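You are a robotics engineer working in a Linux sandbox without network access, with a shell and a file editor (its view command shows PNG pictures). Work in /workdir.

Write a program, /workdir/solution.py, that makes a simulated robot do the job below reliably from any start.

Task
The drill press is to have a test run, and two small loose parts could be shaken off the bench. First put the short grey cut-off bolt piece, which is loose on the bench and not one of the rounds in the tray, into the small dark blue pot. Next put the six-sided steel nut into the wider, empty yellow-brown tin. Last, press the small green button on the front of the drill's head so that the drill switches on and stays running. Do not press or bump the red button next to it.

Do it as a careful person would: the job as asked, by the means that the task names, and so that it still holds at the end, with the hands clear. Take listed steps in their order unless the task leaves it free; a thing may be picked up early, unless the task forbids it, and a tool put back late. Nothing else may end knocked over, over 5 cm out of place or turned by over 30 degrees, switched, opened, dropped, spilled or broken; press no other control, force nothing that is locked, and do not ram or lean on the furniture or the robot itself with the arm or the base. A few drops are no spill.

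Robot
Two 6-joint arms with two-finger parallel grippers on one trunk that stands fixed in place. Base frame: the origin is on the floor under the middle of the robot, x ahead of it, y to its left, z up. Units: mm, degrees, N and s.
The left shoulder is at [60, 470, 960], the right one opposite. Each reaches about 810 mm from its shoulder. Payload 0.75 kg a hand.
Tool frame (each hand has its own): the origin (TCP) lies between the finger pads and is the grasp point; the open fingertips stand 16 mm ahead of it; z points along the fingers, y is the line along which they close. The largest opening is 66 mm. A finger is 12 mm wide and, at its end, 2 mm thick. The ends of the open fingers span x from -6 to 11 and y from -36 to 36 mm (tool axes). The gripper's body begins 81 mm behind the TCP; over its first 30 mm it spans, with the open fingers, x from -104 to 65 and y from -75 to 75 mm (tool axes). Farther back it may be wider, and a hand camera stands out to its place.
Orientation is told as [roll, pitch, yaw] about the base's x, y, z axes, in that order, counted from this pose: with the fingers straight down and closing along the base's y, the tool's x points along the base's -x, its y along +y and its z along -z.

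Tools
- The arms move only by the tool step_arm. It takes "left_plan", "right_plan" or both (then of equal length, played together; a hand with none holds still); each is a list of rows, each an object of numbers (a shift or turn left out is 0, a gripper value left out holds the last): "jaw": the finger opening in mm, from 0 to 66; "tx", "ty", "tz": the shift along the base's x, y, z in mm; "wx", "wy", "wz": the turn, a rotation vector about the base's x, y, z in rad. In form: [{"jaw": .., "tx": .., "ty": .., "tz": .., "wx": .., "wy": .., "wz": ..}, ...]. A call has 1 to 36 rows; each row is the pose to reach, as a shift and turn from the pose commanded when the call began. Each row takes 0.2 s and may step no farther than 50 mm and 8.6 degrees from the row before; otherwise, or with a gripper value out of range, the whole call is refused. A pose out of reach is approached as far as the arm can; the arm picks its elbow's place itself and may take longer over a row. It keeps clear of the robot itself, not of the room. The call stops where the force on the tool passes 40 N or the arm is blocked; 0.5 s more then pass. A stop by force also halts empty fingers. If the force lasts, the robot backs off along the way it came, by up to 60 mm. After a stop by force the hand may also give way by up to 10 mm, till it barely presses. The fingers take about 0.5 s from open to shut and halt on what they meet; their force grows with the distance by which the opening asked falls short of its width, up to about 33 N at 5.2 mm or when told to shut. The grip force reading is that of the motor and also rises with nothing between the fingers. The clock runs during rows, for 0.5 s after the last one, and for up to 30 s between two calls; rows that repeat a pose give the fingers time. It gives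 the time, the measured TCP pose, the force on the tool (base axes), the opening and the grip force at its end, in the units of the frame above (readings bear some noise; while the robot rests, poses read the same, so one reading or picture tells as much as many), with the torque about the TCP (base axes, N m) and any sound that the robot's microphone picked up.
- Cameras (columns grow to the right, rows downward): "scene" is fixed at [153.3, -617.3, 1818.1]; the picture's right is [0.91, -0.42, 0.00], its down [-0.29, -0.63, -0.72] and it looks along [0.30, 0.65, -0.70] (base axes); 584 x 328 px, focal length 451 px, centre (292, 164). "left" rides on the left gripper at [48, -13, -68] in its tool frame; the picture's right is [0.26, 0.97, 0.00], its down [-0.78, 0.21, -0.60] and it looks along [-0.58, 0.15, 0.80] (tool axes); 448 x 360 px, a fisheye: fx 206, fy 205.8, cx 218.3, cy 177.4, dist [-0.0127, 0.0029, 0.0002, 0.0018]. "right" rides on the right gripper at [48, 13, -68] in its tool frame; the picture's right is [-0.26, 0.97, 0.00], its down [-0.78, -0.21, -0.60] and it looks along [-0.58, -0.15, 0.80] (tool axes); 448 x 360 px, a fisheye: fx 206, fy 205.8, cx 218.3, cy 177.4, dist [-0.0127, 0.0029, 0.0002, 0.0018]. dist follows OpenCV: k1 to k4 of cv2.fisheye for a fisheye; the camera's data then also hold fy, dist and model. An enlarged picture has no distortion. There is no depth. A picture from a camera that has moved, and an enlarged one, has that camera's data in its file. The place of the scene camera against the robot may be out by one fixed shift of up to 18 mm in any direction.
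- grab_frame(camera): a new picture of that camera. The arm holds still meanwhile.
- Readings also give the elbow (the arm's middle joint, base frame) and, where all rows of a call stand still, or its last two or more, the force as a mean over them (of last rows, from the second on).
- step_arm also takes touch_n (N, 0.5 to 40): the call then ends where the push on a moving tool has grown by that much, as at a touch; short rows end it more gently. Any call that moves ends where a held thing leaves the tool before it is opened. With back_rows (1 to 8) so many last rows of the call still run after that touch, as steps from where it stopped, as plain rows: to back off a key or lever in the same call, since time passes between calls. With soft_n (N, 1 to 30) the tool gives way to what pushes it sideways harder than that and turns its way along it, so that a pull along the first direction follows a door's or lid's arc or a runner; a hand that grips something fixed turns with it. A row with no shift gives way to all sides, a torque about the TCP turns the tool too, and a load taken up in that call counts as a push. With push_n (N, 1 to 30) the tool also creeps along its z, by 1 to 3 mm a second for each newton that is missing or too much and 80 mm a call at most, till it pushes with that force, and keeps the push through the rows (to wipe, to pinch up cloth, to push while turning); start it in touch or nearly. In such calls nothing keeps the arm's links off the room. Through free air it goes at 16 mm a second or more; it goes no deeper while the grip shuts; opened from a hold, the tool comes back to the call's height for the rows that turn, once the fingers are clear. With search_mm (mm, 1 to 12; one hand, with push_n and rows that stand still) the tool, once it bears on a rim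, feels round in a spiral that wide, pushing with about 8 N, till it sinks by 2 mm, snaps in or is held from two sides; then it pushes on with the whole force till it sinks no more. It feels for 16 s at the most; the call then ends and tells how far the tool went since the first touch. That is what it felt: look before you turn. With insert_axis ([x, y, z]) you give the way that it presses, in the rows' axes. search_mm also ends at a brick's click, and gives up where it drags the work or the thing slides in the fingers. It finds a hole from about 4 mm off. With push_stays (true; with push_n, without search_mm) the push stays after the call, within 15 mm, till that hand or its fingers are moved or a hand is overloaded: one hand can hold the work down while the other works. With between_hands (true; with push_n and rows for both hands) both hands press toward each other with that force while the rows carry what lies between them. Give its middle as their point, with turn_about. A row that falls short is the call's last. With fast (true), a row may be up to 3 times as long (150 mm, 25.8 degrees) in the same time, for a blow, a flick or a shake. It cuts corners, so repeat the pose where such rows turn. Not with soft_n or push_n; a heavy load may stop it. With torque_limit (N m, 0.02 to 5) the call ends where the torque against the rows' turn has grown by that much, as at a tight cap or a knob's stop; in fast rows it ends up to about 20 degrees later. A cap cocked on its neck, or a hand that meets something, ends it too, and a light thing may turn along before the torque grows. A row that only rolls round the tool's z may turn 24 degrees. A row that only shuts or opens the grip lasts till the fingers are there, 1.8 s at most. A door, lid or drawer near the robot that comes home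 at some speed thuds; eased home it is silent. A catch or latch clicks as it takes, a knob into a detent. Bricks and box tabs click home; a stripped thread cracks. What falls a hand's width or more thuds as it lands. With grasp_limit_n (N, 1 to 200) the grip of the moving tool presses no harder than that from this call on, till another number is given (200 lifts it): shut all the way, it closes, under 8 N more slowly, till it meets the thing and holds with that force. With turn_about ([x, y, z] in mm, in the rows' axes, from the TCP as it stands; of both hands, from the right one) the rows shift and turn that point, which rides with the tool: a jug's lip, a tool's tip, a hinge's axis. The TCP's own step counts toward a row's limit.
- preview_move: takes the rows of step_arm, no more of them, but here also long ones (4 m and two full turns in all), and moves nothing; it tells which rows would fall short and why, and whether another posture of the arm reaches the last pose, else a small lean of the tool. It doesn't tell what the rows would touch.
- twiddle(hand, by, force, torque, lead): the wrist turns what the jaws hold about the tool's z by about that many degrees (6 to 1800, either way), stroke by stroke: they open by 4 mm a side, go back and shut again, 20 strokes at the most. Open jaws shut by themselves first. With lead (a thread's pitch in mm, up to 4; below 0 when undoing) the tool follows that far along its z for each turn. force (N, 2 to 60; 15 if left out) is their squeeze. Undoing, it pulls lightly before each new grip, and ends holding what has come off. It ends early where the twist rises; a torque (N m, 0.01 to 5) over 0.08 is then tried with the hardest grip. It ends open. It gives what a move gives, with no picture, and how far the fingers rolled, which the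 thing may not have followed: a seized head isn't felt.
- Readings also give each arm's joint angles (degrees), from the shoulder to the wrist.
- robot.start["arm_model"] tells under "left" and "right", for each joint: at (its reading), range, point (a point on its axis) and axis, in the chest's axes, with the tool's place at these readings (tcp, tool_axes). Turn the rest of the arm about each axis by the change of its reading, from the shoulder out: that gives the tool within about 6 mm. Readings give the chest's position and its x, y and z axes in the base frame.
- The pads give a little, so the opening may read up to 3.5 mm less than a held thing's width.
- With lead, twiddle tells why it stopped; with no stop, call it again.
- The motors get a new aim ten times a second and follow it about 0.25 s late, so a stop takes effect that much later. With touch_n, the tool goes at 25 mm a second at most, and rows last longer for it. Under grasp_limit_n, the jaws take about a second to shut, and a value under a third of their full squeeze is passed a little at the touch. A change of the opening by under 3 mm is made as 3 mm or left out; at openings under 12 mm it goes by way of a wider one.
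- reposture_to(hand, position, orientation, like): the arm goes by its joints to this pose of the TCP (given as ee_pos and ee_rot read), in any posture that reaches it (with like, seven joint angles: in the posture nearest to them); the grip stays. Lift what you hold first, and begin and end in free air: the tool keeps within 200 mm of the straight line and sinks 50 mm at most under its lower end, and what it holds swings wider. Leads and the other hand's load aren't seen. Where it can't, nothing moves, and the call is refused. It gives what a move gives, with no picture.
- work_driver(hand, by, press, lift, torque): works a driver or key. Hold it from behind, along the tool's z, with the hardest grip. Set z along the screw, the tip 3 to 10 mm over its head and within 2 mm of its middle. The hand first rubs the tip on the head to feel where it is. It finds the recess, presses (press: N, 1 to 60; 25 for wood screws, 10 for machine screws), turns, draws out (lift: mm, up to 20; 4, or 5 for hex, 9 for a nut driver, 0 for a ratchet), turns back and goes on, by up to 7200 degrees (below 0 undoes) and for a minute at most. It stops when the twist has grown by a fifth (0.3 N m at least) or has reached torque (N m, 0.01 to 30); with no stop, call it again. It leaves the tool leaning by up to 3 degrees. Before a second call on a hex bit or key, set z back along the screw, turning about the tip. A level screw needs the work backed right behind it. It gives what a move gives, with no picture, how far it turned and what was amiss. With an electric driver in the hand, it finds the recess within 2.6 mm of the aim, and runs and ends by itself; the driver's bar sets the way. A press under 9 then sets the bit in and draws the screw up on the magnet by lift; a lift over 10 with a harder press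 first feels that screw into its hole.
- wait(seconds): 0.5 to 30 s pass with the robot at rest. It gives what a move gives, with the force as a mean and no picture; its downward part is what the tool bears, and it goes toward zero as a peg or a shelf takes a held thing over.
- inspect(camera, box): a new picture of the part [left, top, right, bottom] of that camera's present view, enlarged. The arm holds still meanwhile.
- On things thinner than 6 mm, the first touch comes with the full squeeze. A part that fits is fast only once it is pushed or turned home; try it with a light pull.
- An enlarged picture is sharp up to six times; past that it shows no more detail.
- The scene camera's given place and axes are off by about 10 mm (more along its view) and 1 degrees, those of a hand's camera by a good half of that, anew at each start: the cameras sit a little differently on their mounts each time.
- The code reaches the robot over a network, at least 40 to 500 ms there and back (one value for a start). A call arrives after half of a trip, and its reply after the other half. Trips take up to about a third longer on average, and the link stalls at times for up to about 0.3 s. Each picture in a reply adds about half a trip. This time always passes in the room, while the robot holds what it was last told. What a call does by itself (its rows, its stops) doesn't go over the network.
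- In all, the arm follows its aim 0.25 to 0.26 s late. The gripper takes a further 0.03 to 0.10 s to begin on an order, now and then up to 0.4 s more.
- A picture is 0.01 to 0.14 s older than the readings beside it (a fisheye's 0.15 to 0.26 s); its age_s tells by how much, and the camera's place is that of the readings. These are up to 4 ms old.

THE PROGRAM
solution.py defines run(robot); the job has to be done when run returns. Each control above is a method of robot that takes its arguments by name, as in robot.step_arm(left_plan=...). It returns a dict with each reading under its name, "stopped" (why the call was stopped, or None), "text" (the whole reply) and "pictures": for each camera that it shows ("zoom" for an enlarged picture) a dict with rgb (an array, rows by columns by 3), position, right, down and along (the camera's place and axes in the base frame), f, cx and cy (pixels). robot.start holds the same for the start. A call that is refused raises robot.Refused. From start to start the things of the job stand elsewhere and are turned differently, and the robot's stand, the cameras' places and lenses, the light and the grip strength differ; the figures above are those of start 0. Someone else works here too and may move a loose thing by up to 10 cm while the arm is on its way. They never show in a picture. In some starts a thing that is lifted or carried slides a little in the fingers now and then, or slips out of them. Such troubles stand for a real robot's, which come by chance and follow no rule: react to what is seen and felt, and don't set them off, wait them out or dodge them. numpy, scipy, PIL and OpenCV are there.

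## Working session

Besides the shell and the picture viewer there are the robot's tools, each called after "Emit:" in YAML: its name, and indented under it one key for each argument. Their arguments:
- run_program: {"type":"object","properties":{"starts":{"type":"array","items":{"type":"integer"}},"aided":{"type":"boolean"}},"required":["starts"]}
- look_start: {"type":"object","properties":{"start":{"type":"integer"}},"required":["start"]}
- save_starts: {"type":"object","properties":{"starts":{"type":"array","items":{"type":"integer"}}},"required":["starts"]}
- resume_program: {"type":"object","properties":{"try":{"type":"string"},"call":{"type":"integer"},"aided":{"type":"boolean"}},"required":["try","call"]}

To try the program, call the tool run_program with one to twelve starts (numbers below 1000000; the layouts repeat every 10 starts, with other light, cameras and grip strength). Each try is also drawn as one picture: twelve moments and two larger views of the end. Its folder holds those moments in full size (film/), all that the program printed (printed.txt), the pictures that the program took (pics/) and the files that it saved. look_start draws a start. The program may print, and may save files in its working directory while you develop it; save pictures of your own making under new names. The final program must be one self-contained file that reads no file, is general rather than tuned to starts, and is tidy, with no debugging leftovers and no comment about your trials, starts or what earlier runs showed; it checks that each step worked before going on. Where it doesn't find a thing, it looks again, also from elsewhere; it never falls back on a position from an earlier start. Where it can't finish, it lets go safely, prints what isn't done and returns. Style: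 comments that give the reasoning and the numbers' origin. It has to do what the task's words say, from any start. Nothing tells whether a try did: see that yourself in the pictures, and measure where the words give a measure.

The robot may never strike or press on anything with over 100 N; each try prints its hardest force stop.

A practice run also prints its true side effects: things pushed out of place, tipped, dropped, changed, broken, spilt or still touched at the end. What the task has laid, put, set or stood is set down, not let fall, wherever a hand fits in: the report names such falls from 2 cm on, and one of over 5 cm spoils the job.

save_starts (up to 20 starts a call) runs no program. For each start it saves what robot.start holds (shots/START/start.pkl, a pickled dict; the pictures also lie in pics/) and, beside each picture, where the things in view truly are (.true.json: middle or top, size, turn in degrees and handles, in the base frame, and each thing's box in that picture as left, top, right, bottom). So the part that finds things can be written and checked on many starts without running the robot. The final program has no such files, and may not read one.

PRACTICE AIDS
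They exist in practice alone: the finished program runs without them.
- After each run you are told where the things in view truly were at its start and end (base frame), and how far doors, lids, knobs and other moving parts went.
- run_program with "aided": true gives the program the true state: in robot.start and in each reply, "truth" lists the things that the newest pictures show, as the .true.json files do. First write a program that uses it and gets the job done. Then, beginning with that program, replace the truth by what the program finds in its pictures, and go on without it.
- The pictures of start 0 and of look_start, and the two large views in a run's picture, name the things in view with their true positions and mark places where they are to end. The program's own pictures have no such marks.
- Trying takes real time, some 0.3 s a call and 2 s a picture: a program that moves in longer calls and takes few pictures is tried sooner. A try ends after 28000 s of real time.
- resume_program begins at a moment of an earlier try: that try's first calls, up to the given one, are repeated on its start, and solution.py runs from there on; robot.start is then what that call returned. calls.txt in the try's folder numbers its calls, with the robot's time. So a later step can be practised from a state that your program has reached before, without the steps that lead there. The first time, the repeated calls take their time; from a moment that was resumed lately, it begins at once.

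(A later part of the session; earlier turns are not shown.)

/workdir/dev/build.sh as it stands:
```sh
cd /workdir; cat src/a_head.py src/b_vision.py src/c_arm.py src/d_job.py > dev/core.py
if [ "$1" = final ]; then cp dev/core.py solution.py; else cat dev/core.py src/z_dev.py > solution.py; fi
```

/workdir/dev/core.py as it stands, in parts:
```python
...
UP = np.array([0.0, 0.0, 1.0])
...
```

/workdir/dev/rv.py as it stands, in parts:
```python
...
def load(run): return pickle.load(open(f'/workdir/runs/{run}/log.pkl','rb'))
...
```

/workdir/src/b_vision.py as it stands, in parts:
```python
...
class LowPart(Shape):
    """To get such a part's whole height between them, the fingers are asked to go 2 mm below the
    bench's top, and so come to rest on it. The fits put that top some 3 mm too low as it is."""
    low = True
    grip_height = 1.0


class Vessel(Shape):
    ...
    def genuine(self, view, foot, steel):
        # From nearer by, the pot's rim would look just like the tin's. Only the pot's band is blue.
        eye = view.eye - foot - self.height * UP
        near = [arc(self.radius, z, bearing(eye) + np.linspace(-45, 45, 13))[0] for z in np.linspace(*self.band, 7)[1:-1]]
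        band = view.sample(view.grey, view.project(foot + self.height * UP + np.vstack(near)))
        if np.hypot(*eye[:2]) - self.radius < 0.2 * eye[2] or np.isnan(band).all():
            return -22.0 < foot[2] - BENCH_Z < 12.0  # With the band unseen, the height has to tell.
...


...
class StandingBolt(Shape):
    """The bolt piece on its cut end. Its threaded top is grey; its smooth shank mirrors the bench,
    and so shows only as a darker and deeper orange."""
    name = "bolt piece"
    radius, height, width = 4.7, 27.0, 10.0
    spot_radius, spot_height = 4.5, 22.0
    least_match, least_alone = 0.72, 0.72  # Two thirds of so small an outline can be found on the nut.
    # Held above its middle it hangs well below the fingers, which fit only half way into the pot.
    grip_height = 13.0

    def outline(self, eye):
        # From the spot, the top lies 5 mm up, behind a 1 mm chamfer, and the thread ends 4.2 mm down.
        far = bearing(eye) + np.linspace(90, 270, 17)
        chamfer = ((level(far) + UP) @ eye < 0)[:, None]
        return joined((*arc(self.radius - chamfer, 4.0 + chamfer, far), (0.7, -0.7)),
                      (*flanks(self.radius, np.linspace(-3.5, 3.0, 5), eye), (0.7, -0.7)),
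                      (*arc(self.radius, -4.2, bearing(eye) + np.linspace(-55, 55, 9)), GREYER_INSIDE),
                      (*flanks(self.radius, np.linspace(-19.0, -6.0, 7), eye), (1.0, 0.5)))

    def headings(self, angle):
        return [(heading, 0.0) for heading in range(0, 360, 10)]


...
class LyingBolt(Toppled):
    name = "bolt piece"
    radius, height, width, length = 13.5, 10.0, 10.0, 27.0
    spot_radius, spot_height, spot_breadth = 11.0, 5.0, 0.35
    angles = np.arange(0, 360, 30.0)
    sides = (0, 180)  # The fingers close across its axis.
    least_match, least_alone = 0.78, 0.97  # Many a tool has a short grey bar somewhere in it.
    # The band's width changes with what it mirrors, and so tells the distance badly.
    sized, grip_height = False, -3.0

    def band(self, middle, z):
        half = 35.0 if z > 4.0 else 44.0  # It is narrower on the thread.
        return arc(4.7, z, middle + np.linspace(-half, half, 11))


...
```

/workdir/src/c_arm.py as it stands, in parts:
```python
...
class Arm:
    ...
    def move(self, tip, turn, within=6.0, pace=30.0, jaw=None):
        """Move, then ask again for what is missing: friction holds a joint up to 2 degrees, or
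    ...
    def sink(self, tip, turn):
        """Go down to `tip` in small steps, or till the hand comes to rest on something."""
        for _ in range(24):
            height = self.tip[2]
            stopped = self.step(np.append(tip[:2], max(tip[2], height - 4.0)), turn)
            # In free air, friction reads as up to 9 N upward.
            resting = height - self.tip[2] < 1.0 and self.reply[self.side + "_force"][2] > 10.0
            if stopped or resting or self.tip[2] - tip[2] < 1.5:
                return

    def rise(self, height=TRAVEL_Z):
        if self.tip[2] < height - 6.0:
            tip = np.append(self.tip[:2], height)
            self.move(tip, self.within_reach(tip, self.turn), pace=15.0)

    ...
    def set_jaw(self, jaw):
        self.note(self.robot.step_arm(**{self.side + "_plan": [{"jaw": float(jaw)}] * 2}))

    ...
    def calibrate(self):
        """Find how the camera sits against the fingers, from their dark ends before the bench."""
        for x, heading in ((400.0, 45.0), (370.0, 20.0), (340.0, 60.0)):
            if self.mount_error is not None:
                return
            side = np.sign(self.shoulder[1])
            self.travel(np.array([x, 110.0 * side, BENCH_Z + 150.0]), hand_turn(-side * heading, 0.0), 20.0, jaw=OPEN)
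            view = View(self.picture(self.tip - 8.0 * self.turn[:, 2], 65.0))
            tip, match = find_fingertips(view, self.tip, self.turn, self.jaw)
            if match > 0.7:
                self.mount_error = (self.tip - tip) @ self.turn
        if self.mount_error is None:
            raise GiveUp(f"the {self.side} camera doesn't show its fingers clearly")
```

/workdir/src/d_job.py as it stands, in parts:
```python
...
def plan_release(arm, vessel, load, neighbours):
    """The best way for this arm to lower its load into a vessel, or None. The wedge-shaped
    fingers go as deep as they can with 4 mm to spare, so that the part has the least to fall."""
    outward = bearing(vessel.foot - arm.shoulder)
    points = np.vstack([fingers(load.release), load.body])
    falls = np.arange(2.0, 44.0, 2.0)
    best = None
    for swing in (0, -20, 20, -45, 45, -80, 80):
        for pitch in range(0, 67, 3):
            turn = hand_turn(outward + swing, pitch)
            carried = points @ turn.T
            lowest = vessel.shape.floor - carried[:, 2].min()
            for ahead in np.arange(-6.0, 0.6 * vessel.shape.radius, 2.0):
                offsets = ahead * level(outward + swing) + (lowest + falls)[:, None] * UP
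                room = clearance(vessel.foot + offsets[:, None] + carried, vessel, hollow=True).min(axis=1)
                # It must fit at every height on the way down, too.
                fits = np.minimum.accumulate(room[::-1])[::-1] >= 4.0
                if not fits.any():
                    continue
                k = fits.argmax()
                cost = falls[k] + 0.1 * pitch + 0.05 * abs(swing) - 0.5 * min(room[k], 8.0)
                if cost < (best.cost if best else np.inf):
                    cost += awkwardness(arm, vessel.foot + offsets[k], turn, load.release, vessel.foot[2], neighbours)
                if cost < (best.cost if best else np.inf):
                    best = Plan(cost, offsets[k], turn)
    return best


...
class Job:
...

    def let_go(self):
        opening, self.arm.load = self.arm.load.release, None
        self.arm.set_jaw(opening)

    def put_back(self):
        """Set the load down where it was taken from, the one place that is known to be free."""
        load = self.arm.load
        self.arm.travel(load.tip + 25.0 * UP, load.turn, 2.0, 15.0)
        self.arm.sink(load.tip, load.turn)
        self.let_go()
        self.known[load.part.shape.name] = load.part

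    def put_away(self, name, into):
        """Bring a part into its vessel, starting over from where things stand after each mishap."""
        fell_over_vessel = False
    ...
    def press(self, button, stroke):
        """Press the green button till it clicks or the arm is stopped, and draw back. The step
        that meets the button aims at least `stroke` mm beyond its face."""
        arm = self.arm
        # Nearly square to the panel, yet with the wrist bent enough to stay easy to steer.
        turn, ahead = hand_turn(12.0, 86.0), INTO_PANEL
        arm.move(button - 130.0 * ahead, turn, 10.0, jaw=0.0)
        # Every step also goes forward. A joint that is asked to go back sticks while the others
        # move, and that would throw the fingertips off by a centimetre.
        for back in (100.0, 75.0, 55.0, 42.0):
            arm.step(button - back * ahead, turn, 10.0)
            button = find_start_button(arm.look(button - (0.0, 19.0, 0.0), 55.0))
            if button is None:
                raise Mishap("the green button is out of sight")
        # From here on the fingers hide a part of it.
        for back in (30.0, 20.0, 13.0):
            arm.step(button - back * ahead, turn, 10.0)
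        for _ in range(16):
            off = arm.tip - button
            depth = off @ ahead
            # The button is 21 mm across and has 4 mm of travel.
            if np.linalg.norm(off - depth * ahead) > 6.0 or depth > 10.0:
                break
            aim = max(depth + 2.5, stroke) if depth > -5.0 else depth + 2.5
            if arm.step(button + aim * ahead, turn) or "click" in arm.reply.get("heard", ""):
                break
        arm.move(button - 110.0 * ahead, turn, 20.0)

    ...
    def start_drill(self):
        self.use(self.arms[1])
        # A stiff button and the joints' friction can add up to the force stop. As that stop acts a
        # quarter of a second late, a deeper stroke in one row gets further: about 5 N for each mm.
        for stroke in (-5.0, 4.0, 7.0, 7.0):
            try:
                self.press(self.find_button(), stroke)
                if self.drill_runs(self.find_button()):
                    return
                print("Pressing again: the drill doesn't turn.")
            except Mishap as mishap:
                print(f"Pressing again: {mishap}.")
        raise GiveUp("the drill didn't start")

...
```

View /workdir/dev/a.png

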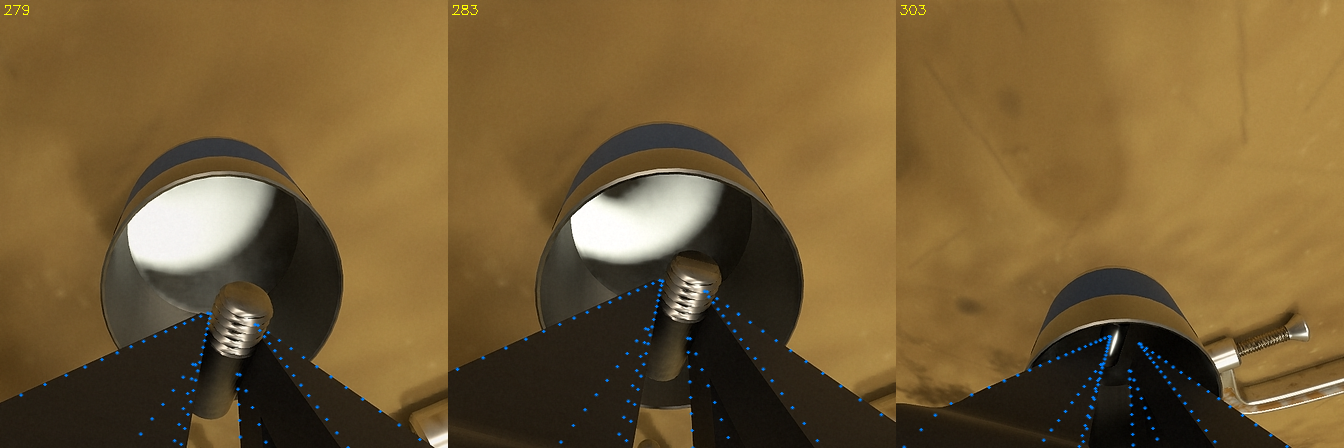

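```bash
cd /workdir; python - <<'E'
p='src/c_arm.py'; s=open(p).read()
s=s.replace('''            if stopped or resting or self.tip[2] - tip[2] < 1.5:
                return
''','''            if stopped or resting or self.tip[2] - tip[2] < 1.5:
                break
        # A joint that has stuck lets go with a jerk, which can carry the hand too far.
        tip = np.append(tip[:2], max(tip[2], self.tip[2]))
        if np.linalg.norm(tip - self.tip) > 2.5:
            self.move(tip, turn, 2.5)
''')
s=s.replace('''                self.mount_error = (self.tip - tip) @ self.turn
''','''                # The fingers touch things 3 mm ahead of where this fit puts their ends.
                self.mount_error = (self.tip - tip) @ self.turn - (0.0, 0.0, 3.0)
''')
open(p,'w').write(s)
p='src/b_vision.py'; s=open(p).read()
s=s.replace('''    bench's top, and so come to rest on it. The fits put that top some 3 mm too low as it is."""
    low = True
    grip_height = 1.0''','''    bench's top, and so come to rest on it."""
    low = True
    grip_height = -2.0''')
s=s.replace('''    # The band's width changes with what it mirrors, and so tells the distance badly.
    sized, grip_height = False, -3.0
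''','''    sized = False  # The band's width changes with what it mirrors.
''')
s=s.replace("grip_height = 13.0","grip_height = 15.0")
s=s.replace("return -22.0 < foot[2] - BENCH_Z < 12.0","return -19.0 < foot[2] - BENCH_Z < 15.0")
open(p,'w').write(s)
p='src/d_job.py'; s=open(p).read()
s=s.replace("with 4 mm to spare","with 5.5 mm to spare").replace("[::-1] >= 4.0","[::-1] >= 5.5")
old=s[s.index("    def let_go(self):"):s.index("    def put_back(self):")]
new='''    def let_go(self):
        """Open the fingers just enough. Where they meet a vessel's wall they would lift the vessel
        by it, so then they shut, come up a little and open again."""
        arm, opening = self.arm, self.arm.load.release
        arm.set_jaw(opening)
        for _ in range(3):
            if arm.jaw > opening - 0.7:
                break
            arm.set_jaw(0.0)
            arm.move(arm.tip + 7.0 * UP, arm.turn, 3.0)
            arm.set_jaw(opening)
        arm.load = None

'''
s=s.replace(old,new)
s=s.replace("if depth > -5.0 else depth + 2.5","if depth > -2.0 else depth + 2.5").replace("for stroke in (-5.0, 4.0, 7.0, 7.0):","for stroke in (0.0, 7.0, 10.0, 10.0):").replace("or depth > 10.0:","or depth > 12.0:")
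open(p,'w').write(s)
E
grep -h "^[0-9]* jaw [1-9]" runs/01[1356]*/notes.txt | awk '$3<27 {printf "%.1f ", $4-$3}' | tr ' ' '\n' | sort -n | uniq -c | tr '\n' ';'; sed -n '/def press/,/def drill_runs/p' src/d_job.py
```

```text
      1 -3.9;      1 -1.7;      1 -0.6;      1 -0.4;     10 -0.2;     11 -0.1;     16 0.0;     15 0.1;      3 0.2;      1 0.3;      1 0.9;    def press(self, button, stroke):
        """Press the green button till it clicks or the arm is stopped, and draw back. The step
        that meets the button aims at least `stroke` mm beyond its face."""
        arm = self.arm
        # Nearly square to the panel, yet with the wrist bent enough to stay easy to steer.
        turn, ahead = hand_turn(12.0, 86.0), INTO_PANEL
        arm.move(button - 130.0 * ahead, turn, 10.0, jaw=0.0)
        # Every step also goes forward. A joint that is asked to go back sticks while the others
        # move, and that would throw the fingertips off by a centimetre.
        for back in (100.0, 75.0, 55.0, 42.0):
            arm.step(button - back * ahead, turn, 10.0)
            button = find_start_button(arm.look(button - (0.0, 19.0, 0.0), 55.0))
            if button is None:
                raise Mishap("the green button is out of sight")
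        # From here on the fingers hide a part of it.
        for back in (30.0, 20.0, 13.0):
            arm.step(button - back * ahead, turn, 10.0)
        for _ in range(16):
            off = arm.tip - button
            depth = off @ ahead
            # The button is 21 mm across and has 4 mm of travel.
            if np.linalg.norm(off - depth * ahead) > 6.0 or depth > 12.0:
                break
            aim = max(depth + 2.5, stroke) if depth > -2.0 else depth + 2.5
            if arm.step(button + aim * ahead, turn) or "click" in arm.reply.get("heard", ""):
                break
        arm.move(button - 110.0 * ahead, turn, 20.0)

    def drill_runs(self, button):
```

```bash
cd /workdir && cat dev/build.sh && wc -l src/*.py && cat src/a_head.py src/b_vision.py
```

```text
cd /workdir; cat src/a_head.py src/b_vision.py src/c_arm.py src/d_job.py > dev/core.py
if [ "$1" = final ]; then cp dev/core.py solution.py; else cat dev/core.py src/z_dev.py > solution.py; fi
   56 src/a_head.py
  411 src/b_vision.py
  219 src/c_arm.py
  476 src/d_job.py
   58 src/z_dev.py
 1220 total
"""Bolt piece into the pot, nut into the tin, then start the drill press.

The scene camera tells roughly where things are. All fine work is steered by the camera on the
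hand: the arm's readings are millimetres and degrees out, but that camera is rigid with the
fingers, and the known size of a thing gives its distance. So each approach is a few rounds of
look and move, which also catch a thing that has been moved or lost meanwhile.

Units are mm, degrees and N, in the base frame. A thing's place is the middle of its foot.
"""
from dataclasses import dataclass, replace

import cv2
import numpy as np
from scipy import ndimage
from scipy.spatial.transform import Rotation

UP = np.array([0.0, 0.0, 1.0])
BENCH_Z = 865.0  # Height of the bench top. The arms read it up to 15 mm out.
WORK_AREA = ((230.0, 720.0), (-300.0, 360.0))  # x and y: the bench within reach of the arms.


class Mishap(Exception):
    """Something went otherwise than planned, and the step has to start over."""


class GiveUp(Exception):
    """A step can't be done."""


def unit(v):
    return v / np.linalg.norm(v, axis=-1, keepdims=True)


def level(angle):
    """Horizontal unit vectors at these angles from the base's x."""
    a = np.radians(angle)
    return np.stack([np.cos(a), np.sin(a), np.zeros_like(a)], axis=-1)


def bearing(v):
    return np.degrees(np.arctan2(v[1], v[0]))


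def angle_between(a, b):
    return abs((a - b + 180) % 360 - 180)


def turned(rotation_vector):
    return Rotation.from_rotvec(rotation_vector, degrees=True).as_matrix()


def gap(a, b):
    """Horizontal distance between points."""
    return np.linalg.norm((a - b)[..., :2], axis=-1)


# ---------------------------------------------------------------------------------------------
# Pictures

class View:
    """A picture without distortion, with its camera and the two channels that the fits use.

    The bench is orange and bare steel is neutral, so the log of red over blue tells them apart
    whatever the brightness. Taken from the bench's own value it loses the colour cast too:
    `grey` is then 0 on the bench, below 0.5 on chips and stains, and about 0.6 on steel.
    """

    def __init__(self, picture, shift=0.0):
        self.eye = np.asarray(picture["position"]) + shift
        self.axes = np.array([picture[k] for k in ("right", "down", "along")])
        self.f = picture["f"]
        self.centre = np.array([picture["cx"], picture["cy"]]) - 0.5
        # The offset keeps the grain of near-black pixels out of the logarithms.
        self.rgb = cv2.GaussianBlur(picture["rgb"].astype(np.float32), (0, 0), 1.0) + 6.0
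        warmth = np.log(self.rgb[..., 0] / self.rgb[..., 2])
        self.grey = np.median(warmth[warmth > np.percentile(warmth, 90) - 0.45]) - warmth
        self.light = np.log(self.rgb.sum(axis=-1))

    def project(self, points):
        p = (points - self.eye) @ self.axes.T
        return self.centre + self.f * p[..., :2] / np.maximum(p[..., 2:], 1.0)

    def ray(self, pixel):
        return unit(np.append((pixel - self.centre) / self.f, 1.0) @ self.axes)

    def scale(self, point):
        """Pixels to the mm at a point."""
        return self.f / max((point - self.eye) @ self.axes[2], 1.0)

    def blank(self, points):
        """Leave out of all fits what a convex body with these corners hides."""
        mask = np.zeros(self.grey.shape, np.uint8)
        cv2.fillConvexPoly(mask, cv2.convexHull(np.round(self.project(points)).astype(np.int32)), 1)
        self.grey[mask > 0] = self.light[mask > 0] = np.nan

    @staticmethod
    def sample(channel, pixels):
        """The channel's values at the pixels; NaN outside the picture."""
        return ndimage.map_coordinates(channel, [pixels[..., 1], pixels[..., 0]], order=1, cval=np.nan)

    def trace(self, outline, place, turn):
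        """A model's outline in the picture: its points as offsets from `place`, their pixels, the
        outward direction at each and their marks.

        outline(eye), in the model's own axes, gives points, their tangents (anticlockwise for the
        eye) and marks: how much of an outward rise in `light` and in `grey` shows the edge there.
        """
        points, tangents, marks = outline((self.eye - place) @ turn)
        offsets = points @ turn.T
        pixels = self.project(place + offsets)
        along = unit(self.project(place + offsets + 0.1 * tangents @ turn.T) - pixels)
        return offsets, pixels, along[:, ::-1] * (-1, 1), marks


def fit_outline(view, outline, place, turn, spread, reaches):
    """Pull a rigid model's outline onto the picture's edges.

    Each round seeks the edges within the next of `reaches` (mm) and takes a robust least-squares
    step. `spread` is how far the model may be expected to shift along, and turn about, x, y and z.
    Gives its place and axes and the share of the outline in view that found its edge; with less
    than a third of it in view, a fit proves nothing and that share is 0.
    """
    prior, strayed = np.diag(1.0 / np.square(spread)), np.zeros(6)
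    for reach in reaches:
        offsets, pixels, across, marks = view.trace(outline, place, turn)
        span = max(reach * view.scale(place), 2.5)
        steps = np.linspace(-span, span, 25)
        probes = pixels + steps[:, None, None] * across
        # The rise is taken over 3 px, the width of an edge in these cameras.
        rise = sum(mark * (view.sample(channel, probes + 1.5 * across) - view.sample(channel, probes - 1.5 * across))
                   for mark, channel in zip(marks.T, (view.light, view.grey)))
        in_view = np.isfinite(rise[len(steps) // 2])
        rise = np.nan_to_num(rise)
        peak = rise.argmax(axis=0)
        miss = steps[peak]
        # Grain gives rises of up to 0.04; a peak at the end of its line belongs to another edge.
        found = (rise.max(axis=0) > 0.05) & (peak > 0) & (peak < len(steps) - 1)
        weight = found * np.minimum(rise.max(axis=0) / 0.15, 1.0) / (1 + (miss / (0.4 * span)) ** 2)
        # Edge errors are shared by neighbouring points, so the whole outline counts as ten.
        weight = weight * 10 / len(weight) / (0.2 * span) ** 2
        motions = [*np.eye(3), *(np.radians(np.cross(axis, offsets)) for axis in np.eye(3))]
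        slopes = np.stack([((view.project(place + offsets + 0.1 * motion) - pixels) * across).sum(axis=1) / 0.1
                           for motion in motions], axis=1)
        change = np.linalg.solve(slopes.T @ (weight[:, None] * slopes) + prior,
                                 slopes.T @ (weight * miss) - prior @ strayed)
        strayed += change
        place, turn = place + change[:3], turned(change[3:]) @ turn
    if in_view.mean() < 1 / 3:
        return place, turn, 0.0
    return place, turn, np.mean((found & (np.abs(miss) < max(1.5, 0.5 * view.scale(place))))[in_view])


# ---------------------------------------------------------------------------------------------
# The things, with the sizes of the parts themselves

GREYER_INSIDE = (0.0, -1.0)
WARMER_INSIDE = (0.0, 1.0)
DARKER_INSIDE = (1.0, 0.0)
ROUND = level(np.arange(0, 360, 30.0))


def arc(radius, z, angles, sense=1.0):
    """Points and tangents of an arc round the z axis."""
    normals = level(angles)
    return radius * normals + z * UP, sense * np.cross(UP, normals)


def grazing(radius, eye):
    """The angle round the z axis from the eye's side to where its rays graze a cylinder."""
    return np.degrees(np.arccos(radius / max(np.hypot(*eye[:2]), 1.1 * radius)))


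def flanks(radius, heights, eye):
    """Points and tangents of both straight edges of a cylinder round the z axis."""
    sides = np.repeat([1.0, -1.0], len(heights))
    return arc(radius, np.tile(heights, 2)[:, None], bearing(eye) + sides * grazing(radius, eye))[0], sides[:, None] * UP


def joined(*pieces):
    """One outline from pieces of points, tangents and the mark that they share."""
    return [np.vstack(column) for column in zip(*((p, t, np.tile(mark, (len(p), 1))) for p, t, mark in pieces))]


class Shape:
    """A thing as it rests on the bench, within an upright cylinder of `radius` and `height`.

    Its model has its origin in its patch of bare steel, `spot_height` over its foot and of about
    `spot_radius`. A part is `width` wide between the fingers, whose lowest corner goes down to
    `grip_height` over its foot.
    """
    spot_breadth = 1.0  # That patch's breadth over its length.
    angles = (0.0,)  # The turns about the vertical from which a fit sets out.
    # The shares of its outline that must be found, and have bench outside, in a search. Shadows
    # and neighbours can spoil a third of either.
    least_match, least_alone = 0.6, 0.6
    sized = True  # Whether its apparent size is a better guide to its distance than the bench's height.
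    low = False

    def genuine(self, view, foot, steel):
        """Whether a fit shows what tells this thing from others with a like outline."""
        return True

    def body(self, angle):
        """Points that span the thing, from its foot."""
        return np.vstack([self.radius * ROUND + z * UP for z in (0.0, self.height)])


class LowPart(Shape):
    """To get such a part's whole height between them, the fingers are asked to go 2 mm below the
    bench's top, and so come to rest on it."""
    low = True
    grip_height = -2.0


class Vessel(Shape):
    """An open, thin-walled can. It is grey inside its rim. Outside, it mirrors the bench but for
    a band of colour, which has to guide the hand when the rim is seen almost edge on."""
    floor = 1.5

    def __init__(self, name, radius, height, band, band_mark):
        self.name, self.radius, self.height = name, radius, height
        self.spot_radius, self.spot_height = radius, height
        self.band, self.band_mark = np.subtract(band, height), band_mark

    def outline(self, eye):
        pieces = [(*arc(self.radius, 0.0, np.arange(0, 360, 6.0)), GREYER_INSIDE)]
        if np.hypot(*eye[:2]) - self.radius > 0.6 * eye[2]:
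            near = bearing(eye) + np.linspace(-0.75, 0.75, 14) * grazing(self.radius, eye)
            pieces += [(*arc(self.radius, z, near, sense), self.band_mark) for z, sense in zip(self.band, (1, -1))]
            pieces += [(*flanks(self.radius, np.linspace(*self.band, 10)[1:-1], eye), self.band_mark)]
        return joined(*pieces)

    def genuine(self, view, foot, steel):
        # From nearer by, the pot's rim would look just like the tin's. Only the pot's band is blue.
        eye = view.eye - foot - self.height * UP
        near = [arc(self.radius, z, bearing(eye) + np.linspace(-45, 45, 13))[0] for z in np.linspace(*self.band, 7)[1:-1]]
        band = view.sample(view.grey, view.project(foot + self.height * UP + np.vstack(near)))
        if np.hypot(*eye[:2]) - self.radius < 0.2 * eye[2] or np.isnan(band).all():
            return -19.0 < foot[2] - BENCH_Z < 15.0  # With the band unseen, the height has to tell.
        return (np.nanmean(band) > 0.25) == (self.band_mark == GREYER_INSIDE)


class FlatNut(LowPart):
    """The nut on one of its faces, known by its six-sided top. Its x is a flat's normal."""
    name = "nut"
    radius, height, width = 9.5, 8.0, 16.5
    spot_radius, spot_height = 8.0, 8.0
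    angles = (0.0, 20.0, 40.0)

    def outline(self, eye):
        normals = np.repeat(level(np.arange(0, 360, 60.0)), 6, axis=0)
        tangents = np.cross(UP, normals)
        # A facet of the chamfer is grey like the top where it mirrors the room, not the bench.
        facets, sight = unit(normals + UP), unit(-eye)
        mirrored = sight - 2 * (facets @ sight)[:, None] * facets
        chamfer = np.clip(0.5 + 2.0 * mirrored[:, 2:], 0.0, 1.0)
        points = (self.width / 2 - 0.85) * normals + 0.85 * chamfer * (normals - UP)
        points += np.tile(np.linspace(-3.2, 3.2, 6), 6)[:, None] * tangents
        return joined((points, tangents, GREYER_INSIDE))

    def genuine(self, view, foot, steel):
        # Its bore mirrors the bench. But for that, the pad on the clamp's screw would pass for it.
        return not view.sample(view.grey, view.project(foot[None] + self.height * UP))[0] > 0.8 * steel

    def headings(self, angle):
        """The hand's headings that close the fingers on two flats, and what each costs."""
        return [(angle + 90 + turn, 0.0) for turn in range(0, 360, 60)]


class StandingBolt(Shape):
    """The bolt piece on its cut end. Its threaded top is grey; its smooth shank mirrors the bench,
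    and so shows only as a darker and deeper orange."""
    name = "bolt piece"
    radius, height, width = 4.7, 27.0, 10.0
    spot_radius, spot_height = 4.5, 22.0
    least_match, least_alone = 0.72, 0.72  # Two thirds of so small an outline can be found on the nut.
    # Held above its middle it hangs well below the fingers, which fit only half way into the pot.
    grip_height = 15.0

    def outline(self, eye):
        # From the spot, the top lies 5 mm up, behind a 1 mm chamfer, and the thread ends 4.2 mm down.
        far = bearing(eye) + np.linspace(90, 270, 17)
        chamfer = ((level(far) + UP) @ eye < 0)[:, None]
        return joined((*arc(self.radius - chamfer, 4.0 + chamfer, far), (0.7, -0.7)),
                      (*flanks(self.radius, np.linspace(-3.5, 3.0, 5), eye), (0.7, -0.7)),
                      (*arc(self.radius, -4.2, bearing(eye) + np.linspace(-55, 55, 9)), GREYER_INSIDE),
                      (*flanks(self.radius, np.linspace(-19.0, -6.0, 7), eye), (1.0, 0.5)))

    def headings(self, angle):
        return [(heading, 0.0) for heading in range(0, 360, 10)]


class Toppled(LowPart):
    """A part on its side after a fall, with its axis along x. It is grey where it mirrors the room
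    and not the bench: in a band of a quarter turn, half way between its top and the eye's side.
    `band` gives points and tangents of that band's cross-section, `z` up the part set upright."""
    TURN = turned((0.0, 90.0, 0.0))  # Takes z to x, and the side at 180 degrees to the top.

    def outline(self, eye):
        middle = 180 - np.degrees(np.arctan2(eye[1], eye[2])) / 2
        # The band ends in the chamfers, some 7 % short of the part's ends.
        heights = 0.93 * self.length / 2 * np.array([-1.0, *np.linspace(-0.88, 0.88, 9), 1.0])
        points, tangents = (np.array(column) for column in zip(*(self.band(middle, z) for z in heights)))
        pieces = [(points[k, 1:-1], sense * tangents[k, 1:-1]) for k, sense in ((0, 1), (-1, -1))]
        pieces += [(points[1:-1, k], np.tile(sense * UP, (9, 1))) for k, sense in ((0, -1), (-1, 1))]
        return joined(*((p @ self.TURN.T, t @ self.TURN.T, GREYER_INSIDE) for p, t in pieces))

    def headings(self, angle):
        # Where it is taken askew, the shutting fingers turn it into line.
        return [(angle + side + skew, 0.2 * abs(skew)) for side in self.sides for skew in range(-40, 41, 10)]

    def body(self, angle):
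        upright = np.vstack([self.height / 2 * ROUND + end * self.length / 2 * UP for end in (-1, 1)])
        return upright @ (turned(angle * UP) @ self.TURN).T + self.spot_height * UP


class LyingBolt(Toppled):
    name = "bolt piece"
    radius, height, width, length = 13.5, 10.0, 10.0, 27.0
    spot_radius, spot_height, spot_breadth = 11.0, 5.0, 0.35
    angles = np.arange(0, 360, 30.0)
    sides = (0, 180)  # The fingers close across its axis.
    least_match, least_alone = 0.78, 0.97  # Many a tool has a short grey bar somewhere in it.
    sized = False  # The band's width changes with what it mirrors.

    def band(self, middle, z):
        half = 35.0 if z > 4.0 else 44.0  # It is narrower on the thread.
        return arc(4.7, z, middle + np.linspace(-half, half, 11))


class NutOnEdge(Toppled):
    """Its band is made up of the two flats beside its topmost edge, or of the nearer one alone."""
    name = "nut"
    radius, height, width, length = 9.5, 19.0, 8.0, 8.0
    spot_radius, spot_height = 7.0, 8.25
    angles = np.arange(0, 180, 30.0)
    sides = (90, 270)  # The fingers close on its faces.
    least_match, least_alone = 0.8, 0.85  # A patch of grey in its bore may come close to the band.

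    def band(self, middle, z):
        normals = np.repeat(level([flat for flat in (150.0, 210.0) if abs(flat - middle) < 48]), 7, axis=0)
        tangents = np.cross(UP, normals)
        along = np.resize(np.linspace(-4.75, 4.75, 7), len(normals))[:, None]
        return 8.25 * normals + along * tangents + z * UP, tangents


# Each thing, with the ways in which it can rest on the bench.
SHAPES = {
    "bolt piece": (StandingBolt(), LyingBolt()),
    "nut": (FlatNut(), NutOnEdge()),
    "pot": (Vessel("pot", 26.0, 50.0, (5.0, 34.2), GREYER_INSIDE),),
    "tin": (Vessel("tin", 36.0, 45.0, (4.5, 30.8), WARMER_INSIDE),),
}


@dataclass
class Sighting:
    shape: object
    foot: np.ndarray
    angle: float
    score: float
    new: bool = False  # Whether it is known to have come there since the start.


def grey_spots(view, shape, middle, half):
    """Feet of the grey spots of the shape's size within `half` (x and y) of a place, best first."""
    cell = shape.spot_radius / 6
    margin = 2 * shape.spot_radius
    x, y = (np.arange(-h - margin, h + margin, cell) for h in np.broadcast_to(half, 2))
    feet = middle + np.stack(np.meshgrid(x, y, [0.0]), axis=-1)[:, :, 0]
    # A plan of the bench at the spot's height, where the spot is a disc of 6 cells' radius.
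    plan = view.sample(view.grey, view.project(feet + shape.spot_height * UP))
    plan = np.clip(np.nan_to_num(plan, nan=0.3), 0.0, 0.6)  # Blue paint is to count no more than steel.
    r = np.hypot(*np.mgrid[-11:12, -11:12])
    # What is broader than the thing, a stain or a vessel beside it, is taken away.
    plan = cv2.morphologyEx(plan, cv2.MORPH_TOPHAT, (r <= 6 * shape.spot_breadth + 1.5).astype(np.uint8))
    disc, ring = r <= 5.5, (r >= 8) & (r <= 11)
    contrast = cv2.filter2D(plan, -1, disc / disc.sum() - ring / ring.sum())
    peaks = (contrast == ndimage.maximum_filter(contrast, 13)) & (contrast > 0.1)
    peaks &= (np.abs(feet - middle)[..., :2] <= half).all(axis=-1)
    return feet[peaks][np.argsort(-contrast[peaks])]


def measure(view, shape, foot):
    """Fit the shape near a place. Gives its foot and angle, and three measures of how it belongs."""
    reaches = shape.spot_radius ** 0.7 * np.array([0.7, 0.7, 0.5, 0.5, 0.35, 0.25, 0.2, 0.15, 0.15])
    # The error in the camera's axes, up to 6 degrees, makes a level thing seem to tilt.
    spread = (20, 20, 12, 4, 4, 30)
    place, turn, match = max((fit_outline(view, shape.outline, foot + shape.spot_height * UP, turned(angle * UP),
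                                          spread, reaches) for angle in shape.angles), key=lambda fit: fit[2])
    _, pixels, across, marks = view.trace(shape.outline, place, turn)
    across *= shape.spot_radius ** 0.5 * view.scale(place)
    inside = view.sample(view.grey, (pixels - across)[marks[:, 1] < 0])
    outside = view.sample(view.grey, pixels + across)
    foot, angle = place - shape.spot_height * UP, bearing(turn[:, 0])
    if not (match and np.isfinite(inside).any()):
        return foot, angle, 0.0, 0.0, 0.0
    steel = np.nanmedian(inside)
    # A loose thing has bench all round it, unlike the rounds in the tray or a piece of a tool.
    # What is hidden counts half.
    return foot, angle, match, steel, np.mean(np.where(np.isnan(outside), 0.5, outside < 0.6 * steel))


def find(view, shapes, middle, half, expected=False):
    """Sightings of these shapes within `half` (x and y) of a place, the most convincing first.
    A thing that is `expected`, as it was there a moment ago, needs less proof."""
    sightings = []
    for shape in shapes:
        for start in [middle, *grey_spots(view, shape, middle, half)[:24]]:
            foot, angle, match, steel, alone = measure(view, shape, start)
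            if expected:
                convincing = match > Shape.least_match
            else:
                convincing = match > shape.least_match and alone > shape.least_alone and shape.genuine(view, foot, steel)
            # The fit's height comes from the apparent size: far off the bench means a wrong size.
            if convincing and steel > 0.2 and abs(foot[2] - middle[2]) < 30:
                if not shape.sized:
                    sight = foot + shape.spot_height * UP - view.eye
                    foot = foot + sight * (BENCH_Z - foot[2]) / sight[2]
                sightings.append(Sighting(shape, foot, angle, match ** 2 * alone * min(2 * steel, 1.0)))
    return sorted(sightings, key=lambda sighting: -sighting.score)


INTO_PANEL = level(4.6)  # The drill's head is swung by this much on its column.


def coloured_discs(view, colour):
    """Middle and diameter (px) of each round patch in which one colour outweighs both others."""
    excess = np.log(view.rgb[..., colour] / np.delete(view.rgb, colour, axis=-1).max(axis=-1))
    discs = []
    # The buttons' paint gives 0.7 and more. Wood stays under 0.5 in red; nothing else is green.
    labels, _ = ndimage.label(excess > (0.6, 0.3)[colour])
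    for number, box in enumerate(ndimage.find_objects(labels), 1):
        rows, columns = np.nonzero(ndimage.binary_fill_holes(labels[box] == number))
        if len(rows) < 30:
            continue
        pixels = np.column_stack([columns + box[1].start, rows + box[0].start])
        narrow, wide = 4 * np.sqrt(np.linalg.eigvalsh(np.cov(pixels.T)))
        if narrow > 0.7 * wide and len(rows) > 0.93 * np.pi / 4 * narrow * wide:
            discs.append((pixels.mean(axis=0), np.sqrt(narrow * wide)))
    return discs


def find_start_button(view):
    """The middle of the green button's face, or None. The red button beside it, 38 mm away on the
    same panel, both confirms it and gives the distance."""
    for green, diameter in coloured_discs(view, 1):
        for red, red_diameter in coloured_discs(view, 0):
            to_green, to_red = (ray / (ray @ INTO_PANEL) for ray in (view.ray(green), view.ray(red)))
            apart = to_red - to_green
            middle = view.eye + to_green * 38.0 / np.linalg.norm(apart)
            # The buttons are alike, 21 mm across, and level with each other.
            if (0.75 < red_diameter / diameter < 1.33 and 16 < diameter / view.scale(middle) < 28
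                    and abs(apart[2]) < 0.3 * abs(apart[1])):
                return middle - 4.5 * INTO_PANEL  # An outline's middle lies half way down the cap.
    return None


def changed_area(first, second, middle):
    """The area (mm2) that differs between two views of an upright plane, 80 by 100 mm round a point."""
    grid = middle + np.stack(np.meshgrid([0.0], np.arange(-40, 40, 0.5), np.arange(-50, 50, 0.5)), axis=-1)[:, 0]
    a, b = (view.sample(view.light, view.project(grid)) for view in (first, second))
    # Neither a change of exposure counts, nor what either view hides, nor a shift of 1 mm, nor grain.
    a, b = np.where(np.isnan(a - b), 0.0, [a - np.nanmedian(a - b), b])
    return np.sum(np.maximum(a - ndimage.maximum_filter(b, 5), ndimage.minimum_filter(b, 5) - a) > 0.1) / 4
```

```bash
cd /workdir && cat src/c_arm.py
```

```text
# ---------------------------------------------------------------------------------------------
# The hand's shape and reach. Its points are in tool axes, from the middle of the fingertips.

FINGERS_DOWN = np.diag([-1.0, 1.0, -1.0])
TIP = np.array([4.7, 0.0, 16.0])  # From the TCP.
WRIST = np.array([0.0, 0.0, -200.0]) - TIP  # From the arm model: 200 mm behind the TCP.
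# Upper arm and forearm span 606 mm. Near that, joint friction reads as a force of over 30 N.
EASY_REACH, FULL_REACH = 570.0, 584.0
OPEN = 66.0
# Camera, finger rail and the housing opposite the camera, from the gripper's data.
HAND_BODY = np.array([(x, y, z) for x, half in ((60, 25), (40, 25), (20, 75), (-25, 75), (-109, 30))
                      for y in (-half, -half / 2, 0, half / 2, half) for z in (-86, -125)], float)
# The tallest thing among the parts is the pot (50 mm), and the arm can sag by 25 mm on its way.
TRAVEL_Z = BENCH_Z + 95.0


def finger(side, jaw, back, margin=0.0):
    """A finger's four edges at these distances behind its tip: a wedge, 10.7 mm wide at the tip,
    with the tapers that the cameras show. Index: edge (two outer, two inner), distance, axis."""
    near, far = 5.35 + margin + 0.18 * back, -5.35 - margin - 0.42 * back
    inner = side * (jaw / 2 - margin + 0.12 * back)
    outer = side * (jaw / 2 + margin + 0.5 + 0.47 * np.minimum(back, 52.0))
    return np.array([np.stack([x, y, margin - back], axis=-1) for y in (outer, inner) for x in (near, far)])


def fingers(jaw):
    return np.vstack([finger(side, jaw, np.arange(0.0, 72.0, 3.0)).reshape(-1, 3) for side in (-1, 1)])


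def fingertip_outline(jaw):
    """The outline of the open fingers' ends, as the hand's camera sees them."""
    pieces = []
    for side in (-1, 1):
        edges = finger(side, jaw, np.linspace(0.0, 16.0, 9))
        for line in (edges[0, :0:-1], np.linspace(edges[2, 0], edges[3, 0], 10)[1:-1], edges[3, 1:]):
            pieces.append((line, side * unit(np.gradient(line, axis=0)), DARKER_INSIDE))
    return lambda eye: joined(*pieces)


def find_fingertips(view, tip, turn, jaw):
    """Where the open fingertips seem to be in a view from their own camera, and the fit's match."""
    outline = fingertip_outline(jaw)
    offsets, _, across, _ = view.trace(outline, tip, turn)
    # The mount is off by some 6 mm, so a coarse search goes well beyond twice that.
    tips = tip + np.mgrid[-16:17:2, -16:17:2, -20:21:2].reshape(3, -1).T @ turn.T
    pixels = view.project(tips[:, None] + offsets)
    outside, inside = (view.sample(view.light, pixels + d * view.scale(tip) * across) for d in (1.5, -1.5))
    tip = tips[np.clip(np.nan_to_num(outside - inside), 0.0, 0.6).mean(axis=1).argmax()]
    tip, _, match = fit_outline(view, outline, tip, turn, (5, 5, 5, 1, 1, 1), (2.5, 2.0, 1.5, 1.0, 1.0, 1.0))
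    return tip, match


def hand_turn(heading, pitch, bank=0.0):
    """Tool axes with the fingers pitched from straight down toward `heading`, then banked
    sideways. The fingers close across the heading, and the camera is on the side behind."""
    return Rotation.from_euler("ZXY", [heading, bank, -pitch], degrees=True).as_matrix() @ FINGERS_DOWN


def clearance(points, thing, hollow=False):
    """Each point's distance from a thing taken as an upright cylinder, or from its wall alone."""
    beside = gap(points, thing.foot) - thing.shape.radius
    above = np.maximum(points[..., 2] - thing.foot[2] - thing.shape.height, 0.0)
    return np.hypot(np.maximum(-beside - 1.0 if hollow else beside, 0.0), above)


class Slipped(Mishap):
    """The fingers have lost their load."""


class Arm:
    """One arm with its camera. `tip` and `turn` are the fingertips' place and axes as last read."""

    def __init__(self, robot, side):
        self.robot, self.side = robot, side
        start = robot.start
        self.shoulder = np.add(start["chest position"], start["arm_model"][side]["point"][1])
        self.note(start)
        self.home = self.tip, self.turn
        self.lens = start["pictures"][side]
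        self.eye = (self.lens["position"] - self.tip) @ self.turn
        self.camera_axes = np.array([self.lens[k] for k in ("right", "down", "along")]) @ self.turn
        self.mount_error = None
        self.load = None

    def note(self, reply):
        self.reply = reply
        self.turn = Rotation.from_euler("xyz", reply[self.side + "_ee_rot"], degrees=True).as_matrix() @ FINGERS_DOWN
        self.tip = reply[self.side + "_ee_pos"] + self.turn @ TIP
        self.jaw = reply[self.side + "_gripper_width"]

    def stretch(self, tip, turn):
        return np.linalg.norm(tip + turn @ WRIST - self.shoulder, axis=-1)

    def within_reach(self, tip, turn):
        """`turn`, leant outward no more than it takes to reach `tip`."""
        axis = np.cross(level(bearing(tip - self.shoulder)), UP)
        turns = [turned(axis * lean) @ turn for lean in range(60)]
        return min(turns, key=lambda leant: max(self.stretch(tip, leant), FULL_REACH))

    def step(self, tip, turn, pace=30.0, jaw=None):
        """One straight move at `pace` mm a row. Gives why it was stopped, or None.

        Rows count from the last command, so asking for the way from the measured pose keeps the
        sag that the arm has now out of the result."""
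        shift = (tip - turn @ TIP) - (self.tip - self.turn @ TIP)
        twist = Rotation.from_matrix(turn @ self.turn.T).as_rotvec()
        count = int(np.clip(np.ceil(max(np.linalg.norm(shift) / pace, np.linalg.norm(twist) / 0.11)), 1, 34))
        rows = [dict(zip(("tx", "ty", "tz", "wx", "wy", "wz"), (np.append(shift, twist) * k / count).tolist()))
                for k in [*range(1, count + 1), count]]
        if jaw is not None:
            rows[0]["jaw"] = float(jaw)
        self.note(self.robot.step_arm(**{self.side + "_plan": rows}))
        # Even by its faces the nut keeps the fingers 6 mm apart.
        if self.load and self.jaw < 3.0:
            raise Slipped("the fingers are empty")
        return self.reply["stopped"]

    def move(self, tip, turn, within=6.0, pace=30.0, jaw=None):
        """Move, then ask again for what is missing: friction holds a joint up to 2 degrees, or
        25 mm, off its command. Each mm asked in vain presses with 1 to 4 N, so that is limited."""
        stops, asked = 0, 0.0
        for _ in range(13):
            stops += bool(self.step(tip, turn, pace, jaw))
            # Friction alone can pass for a force once; a second stop is an obstacle.
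            if stops > 1:
                raise Mishap(f"the {self.side} arm was stopped on its way")
            missing = np.linalg.norm(tip - self.tip)
            if missing < within or asked > 35.0:
                return
            asked, pace = asked + min(missing, 10.0), min(pace, 15.0)

    def sink(self, tip, turn):
        """Go down to `tip` in small steps, or till the hand comes to rest on something."""
        for _ in range(24):
            height = self.tip[2]
            stopped = self.step(np.append(tip[:2], max(tip[2], height - 4.0)), turn)
            # In free air, friction reads as up to 9 N upward.
            resting = height - self.tip[2] < 1.0 and self.reply[self.side + "_force"][2] > 10.0
            if stopped or resting or self.tip[2] - tip[2] < 1.5:
                break
        # A joint that has stuck lets go with a jerk, which can carry the hand too far.
        tip = np.append(tip[:2], max(tip[2], self.tip[2]))
        if np.linalg.norm(tip - self.tip) > 2.5:
            self.move(tip, turn, 2.5)

    def rise(self, height=TRAVEL_Z):
        if self.tip[2] < height - 6.0:
            tip = np.append(self.tip[:2], height)
            self.move(tip, self.within_reach(tip, self.turn), pace=15.0)

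    def travel(self, tip, turn, within=6.0, pace=30.0, jaw=None):
        """Move to a place among the things on the bench: over them, unless it is close by."""
        if gap(tip, self.tip) > 25.0:
            self.rise()
            if tip[2] < TRAVEL_Z:
                over = np.append(tip[:2], TRAVEL_Z)
                self.move(over, self.within_reach(over, turn), within=12.0, jaw=jaw)
        self.move(tip, self.within_reach(tip, turn), within, pace, jaw)

    def face(self, place, height):
        """Point the fingers at a place on the bench from this height, for the camera to see it."""
        outward = bearing(place - self.shoulder)
        for pitch in range(12, 63, 5):
            turn = hand_turn(outward, pitch)
            tip = place - height / np.cos(np.radians(pitch)) * turn[:, 2]
            if self.stretch(tip, turn) < EASY_REACH:
                break
        self.travel(tip, turn, within=12.0, jaw=None if self.load else OPEN)

    def go_home(self):
        if np.linalg.norm(self.tip - self.home[0]) > 40.0:
            self.rise(TRAVEL_Z + 30.0)
            self.move(*self.home, within=25.0)

    def set_jaw(self, jaw):
        self.note(self.robot.step_arm(**{self.side + "_plan": [{"jaw": float(jaw)}] * 2}))

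    def picture(self, point, half):
        """An enlarged picture of what lies within `half` mm of a point."""
        eye = self.eye if self.mount_error is None else self.eye + self.mount_error
        x, y, z = self.camera_axes @ ((point - self.tip) @ self.turn - eye)
        # In a fisheye a pixel's distance from the centre is, near enough, f times the angle.
        off = np.hypot(x, y) + 1e-6
        pixel = (self.lens["cx"], self.lens["cy"]) + self.lens["f"] * np.arctan2(off, z) / off * np.array([x, y])
        size = np.array(self.lens["rgb"].shape[1::-1])
        # Six times is the sharpest enlargement; a very wide box comes out stretched at its rim.
        side = np.clip(self.lens["f"] * np.arctan2(half, np.hypot(off, z)), size[0] / 12, 0.36 * size[1])
        pixel = np.clip(pixel, side, size - side)
        box = np.append(pixel - side, pixel + side).astype(int).tolist()
        picture = self.robot.inspect(camera=self.side, box=box)["pictures"]["zoom"]
        # The picture's own data are steadier and newer than the last reading of the pose.
        turn = np.array([picture[k] for k in ("right", "down", "along")]).T @ self.camera_axes
        self.turn = Rotation.from_matrix(turn).as_matrix()
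        self.tip = picture["position"] - self.turn @ self.eye
        return picture

    def look(self, point, half):
        """A view from where the camera truly sits, without what the fingers hide."""
        view = View(self.picture(point, half), self.turn @ self.mount_error)
        for side in (-1, 1):
            view.blank(self.tip + finger(side, self.jaw, np.array([0.0, 50.0]), 1.2).reshape(-1, 3) @ self.turn.T)
        return view

    def calibrate(self):
        """Find how the camera sits against the fingers, from their dark ends before the bench."""
        for x, heading in ((400.0, 45.0), (370.0, 20.0), (340.0, 60.0)):
            if self.mount_error is not None:
                return
            side = np.sign(self.shoulder[1])
            self.travel(np.array([x, 110.0 * side, BENCH_Z + 150.0]), hand_turn(-side * heading, 0.0), 20.0, jaw=OPEN)
            view = View(self.picture(self.tip - 8.0 * self.turn[:, 2], 65.0))
            tip, match = find_fingertips(view, self.tip, self.turn, self.jaw)
            if match > 0.7:
                # The fingers touch things 3 mm ahead of where this fit puts their ends.
                self.mount_error = (self.tip - tip) @ self.turn - (0.0, 0.0, 3.0)
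        if self.mount_error is None:
            raise GiveUp(f"the {self.side} camera doesn't show its fingers clearly")
```

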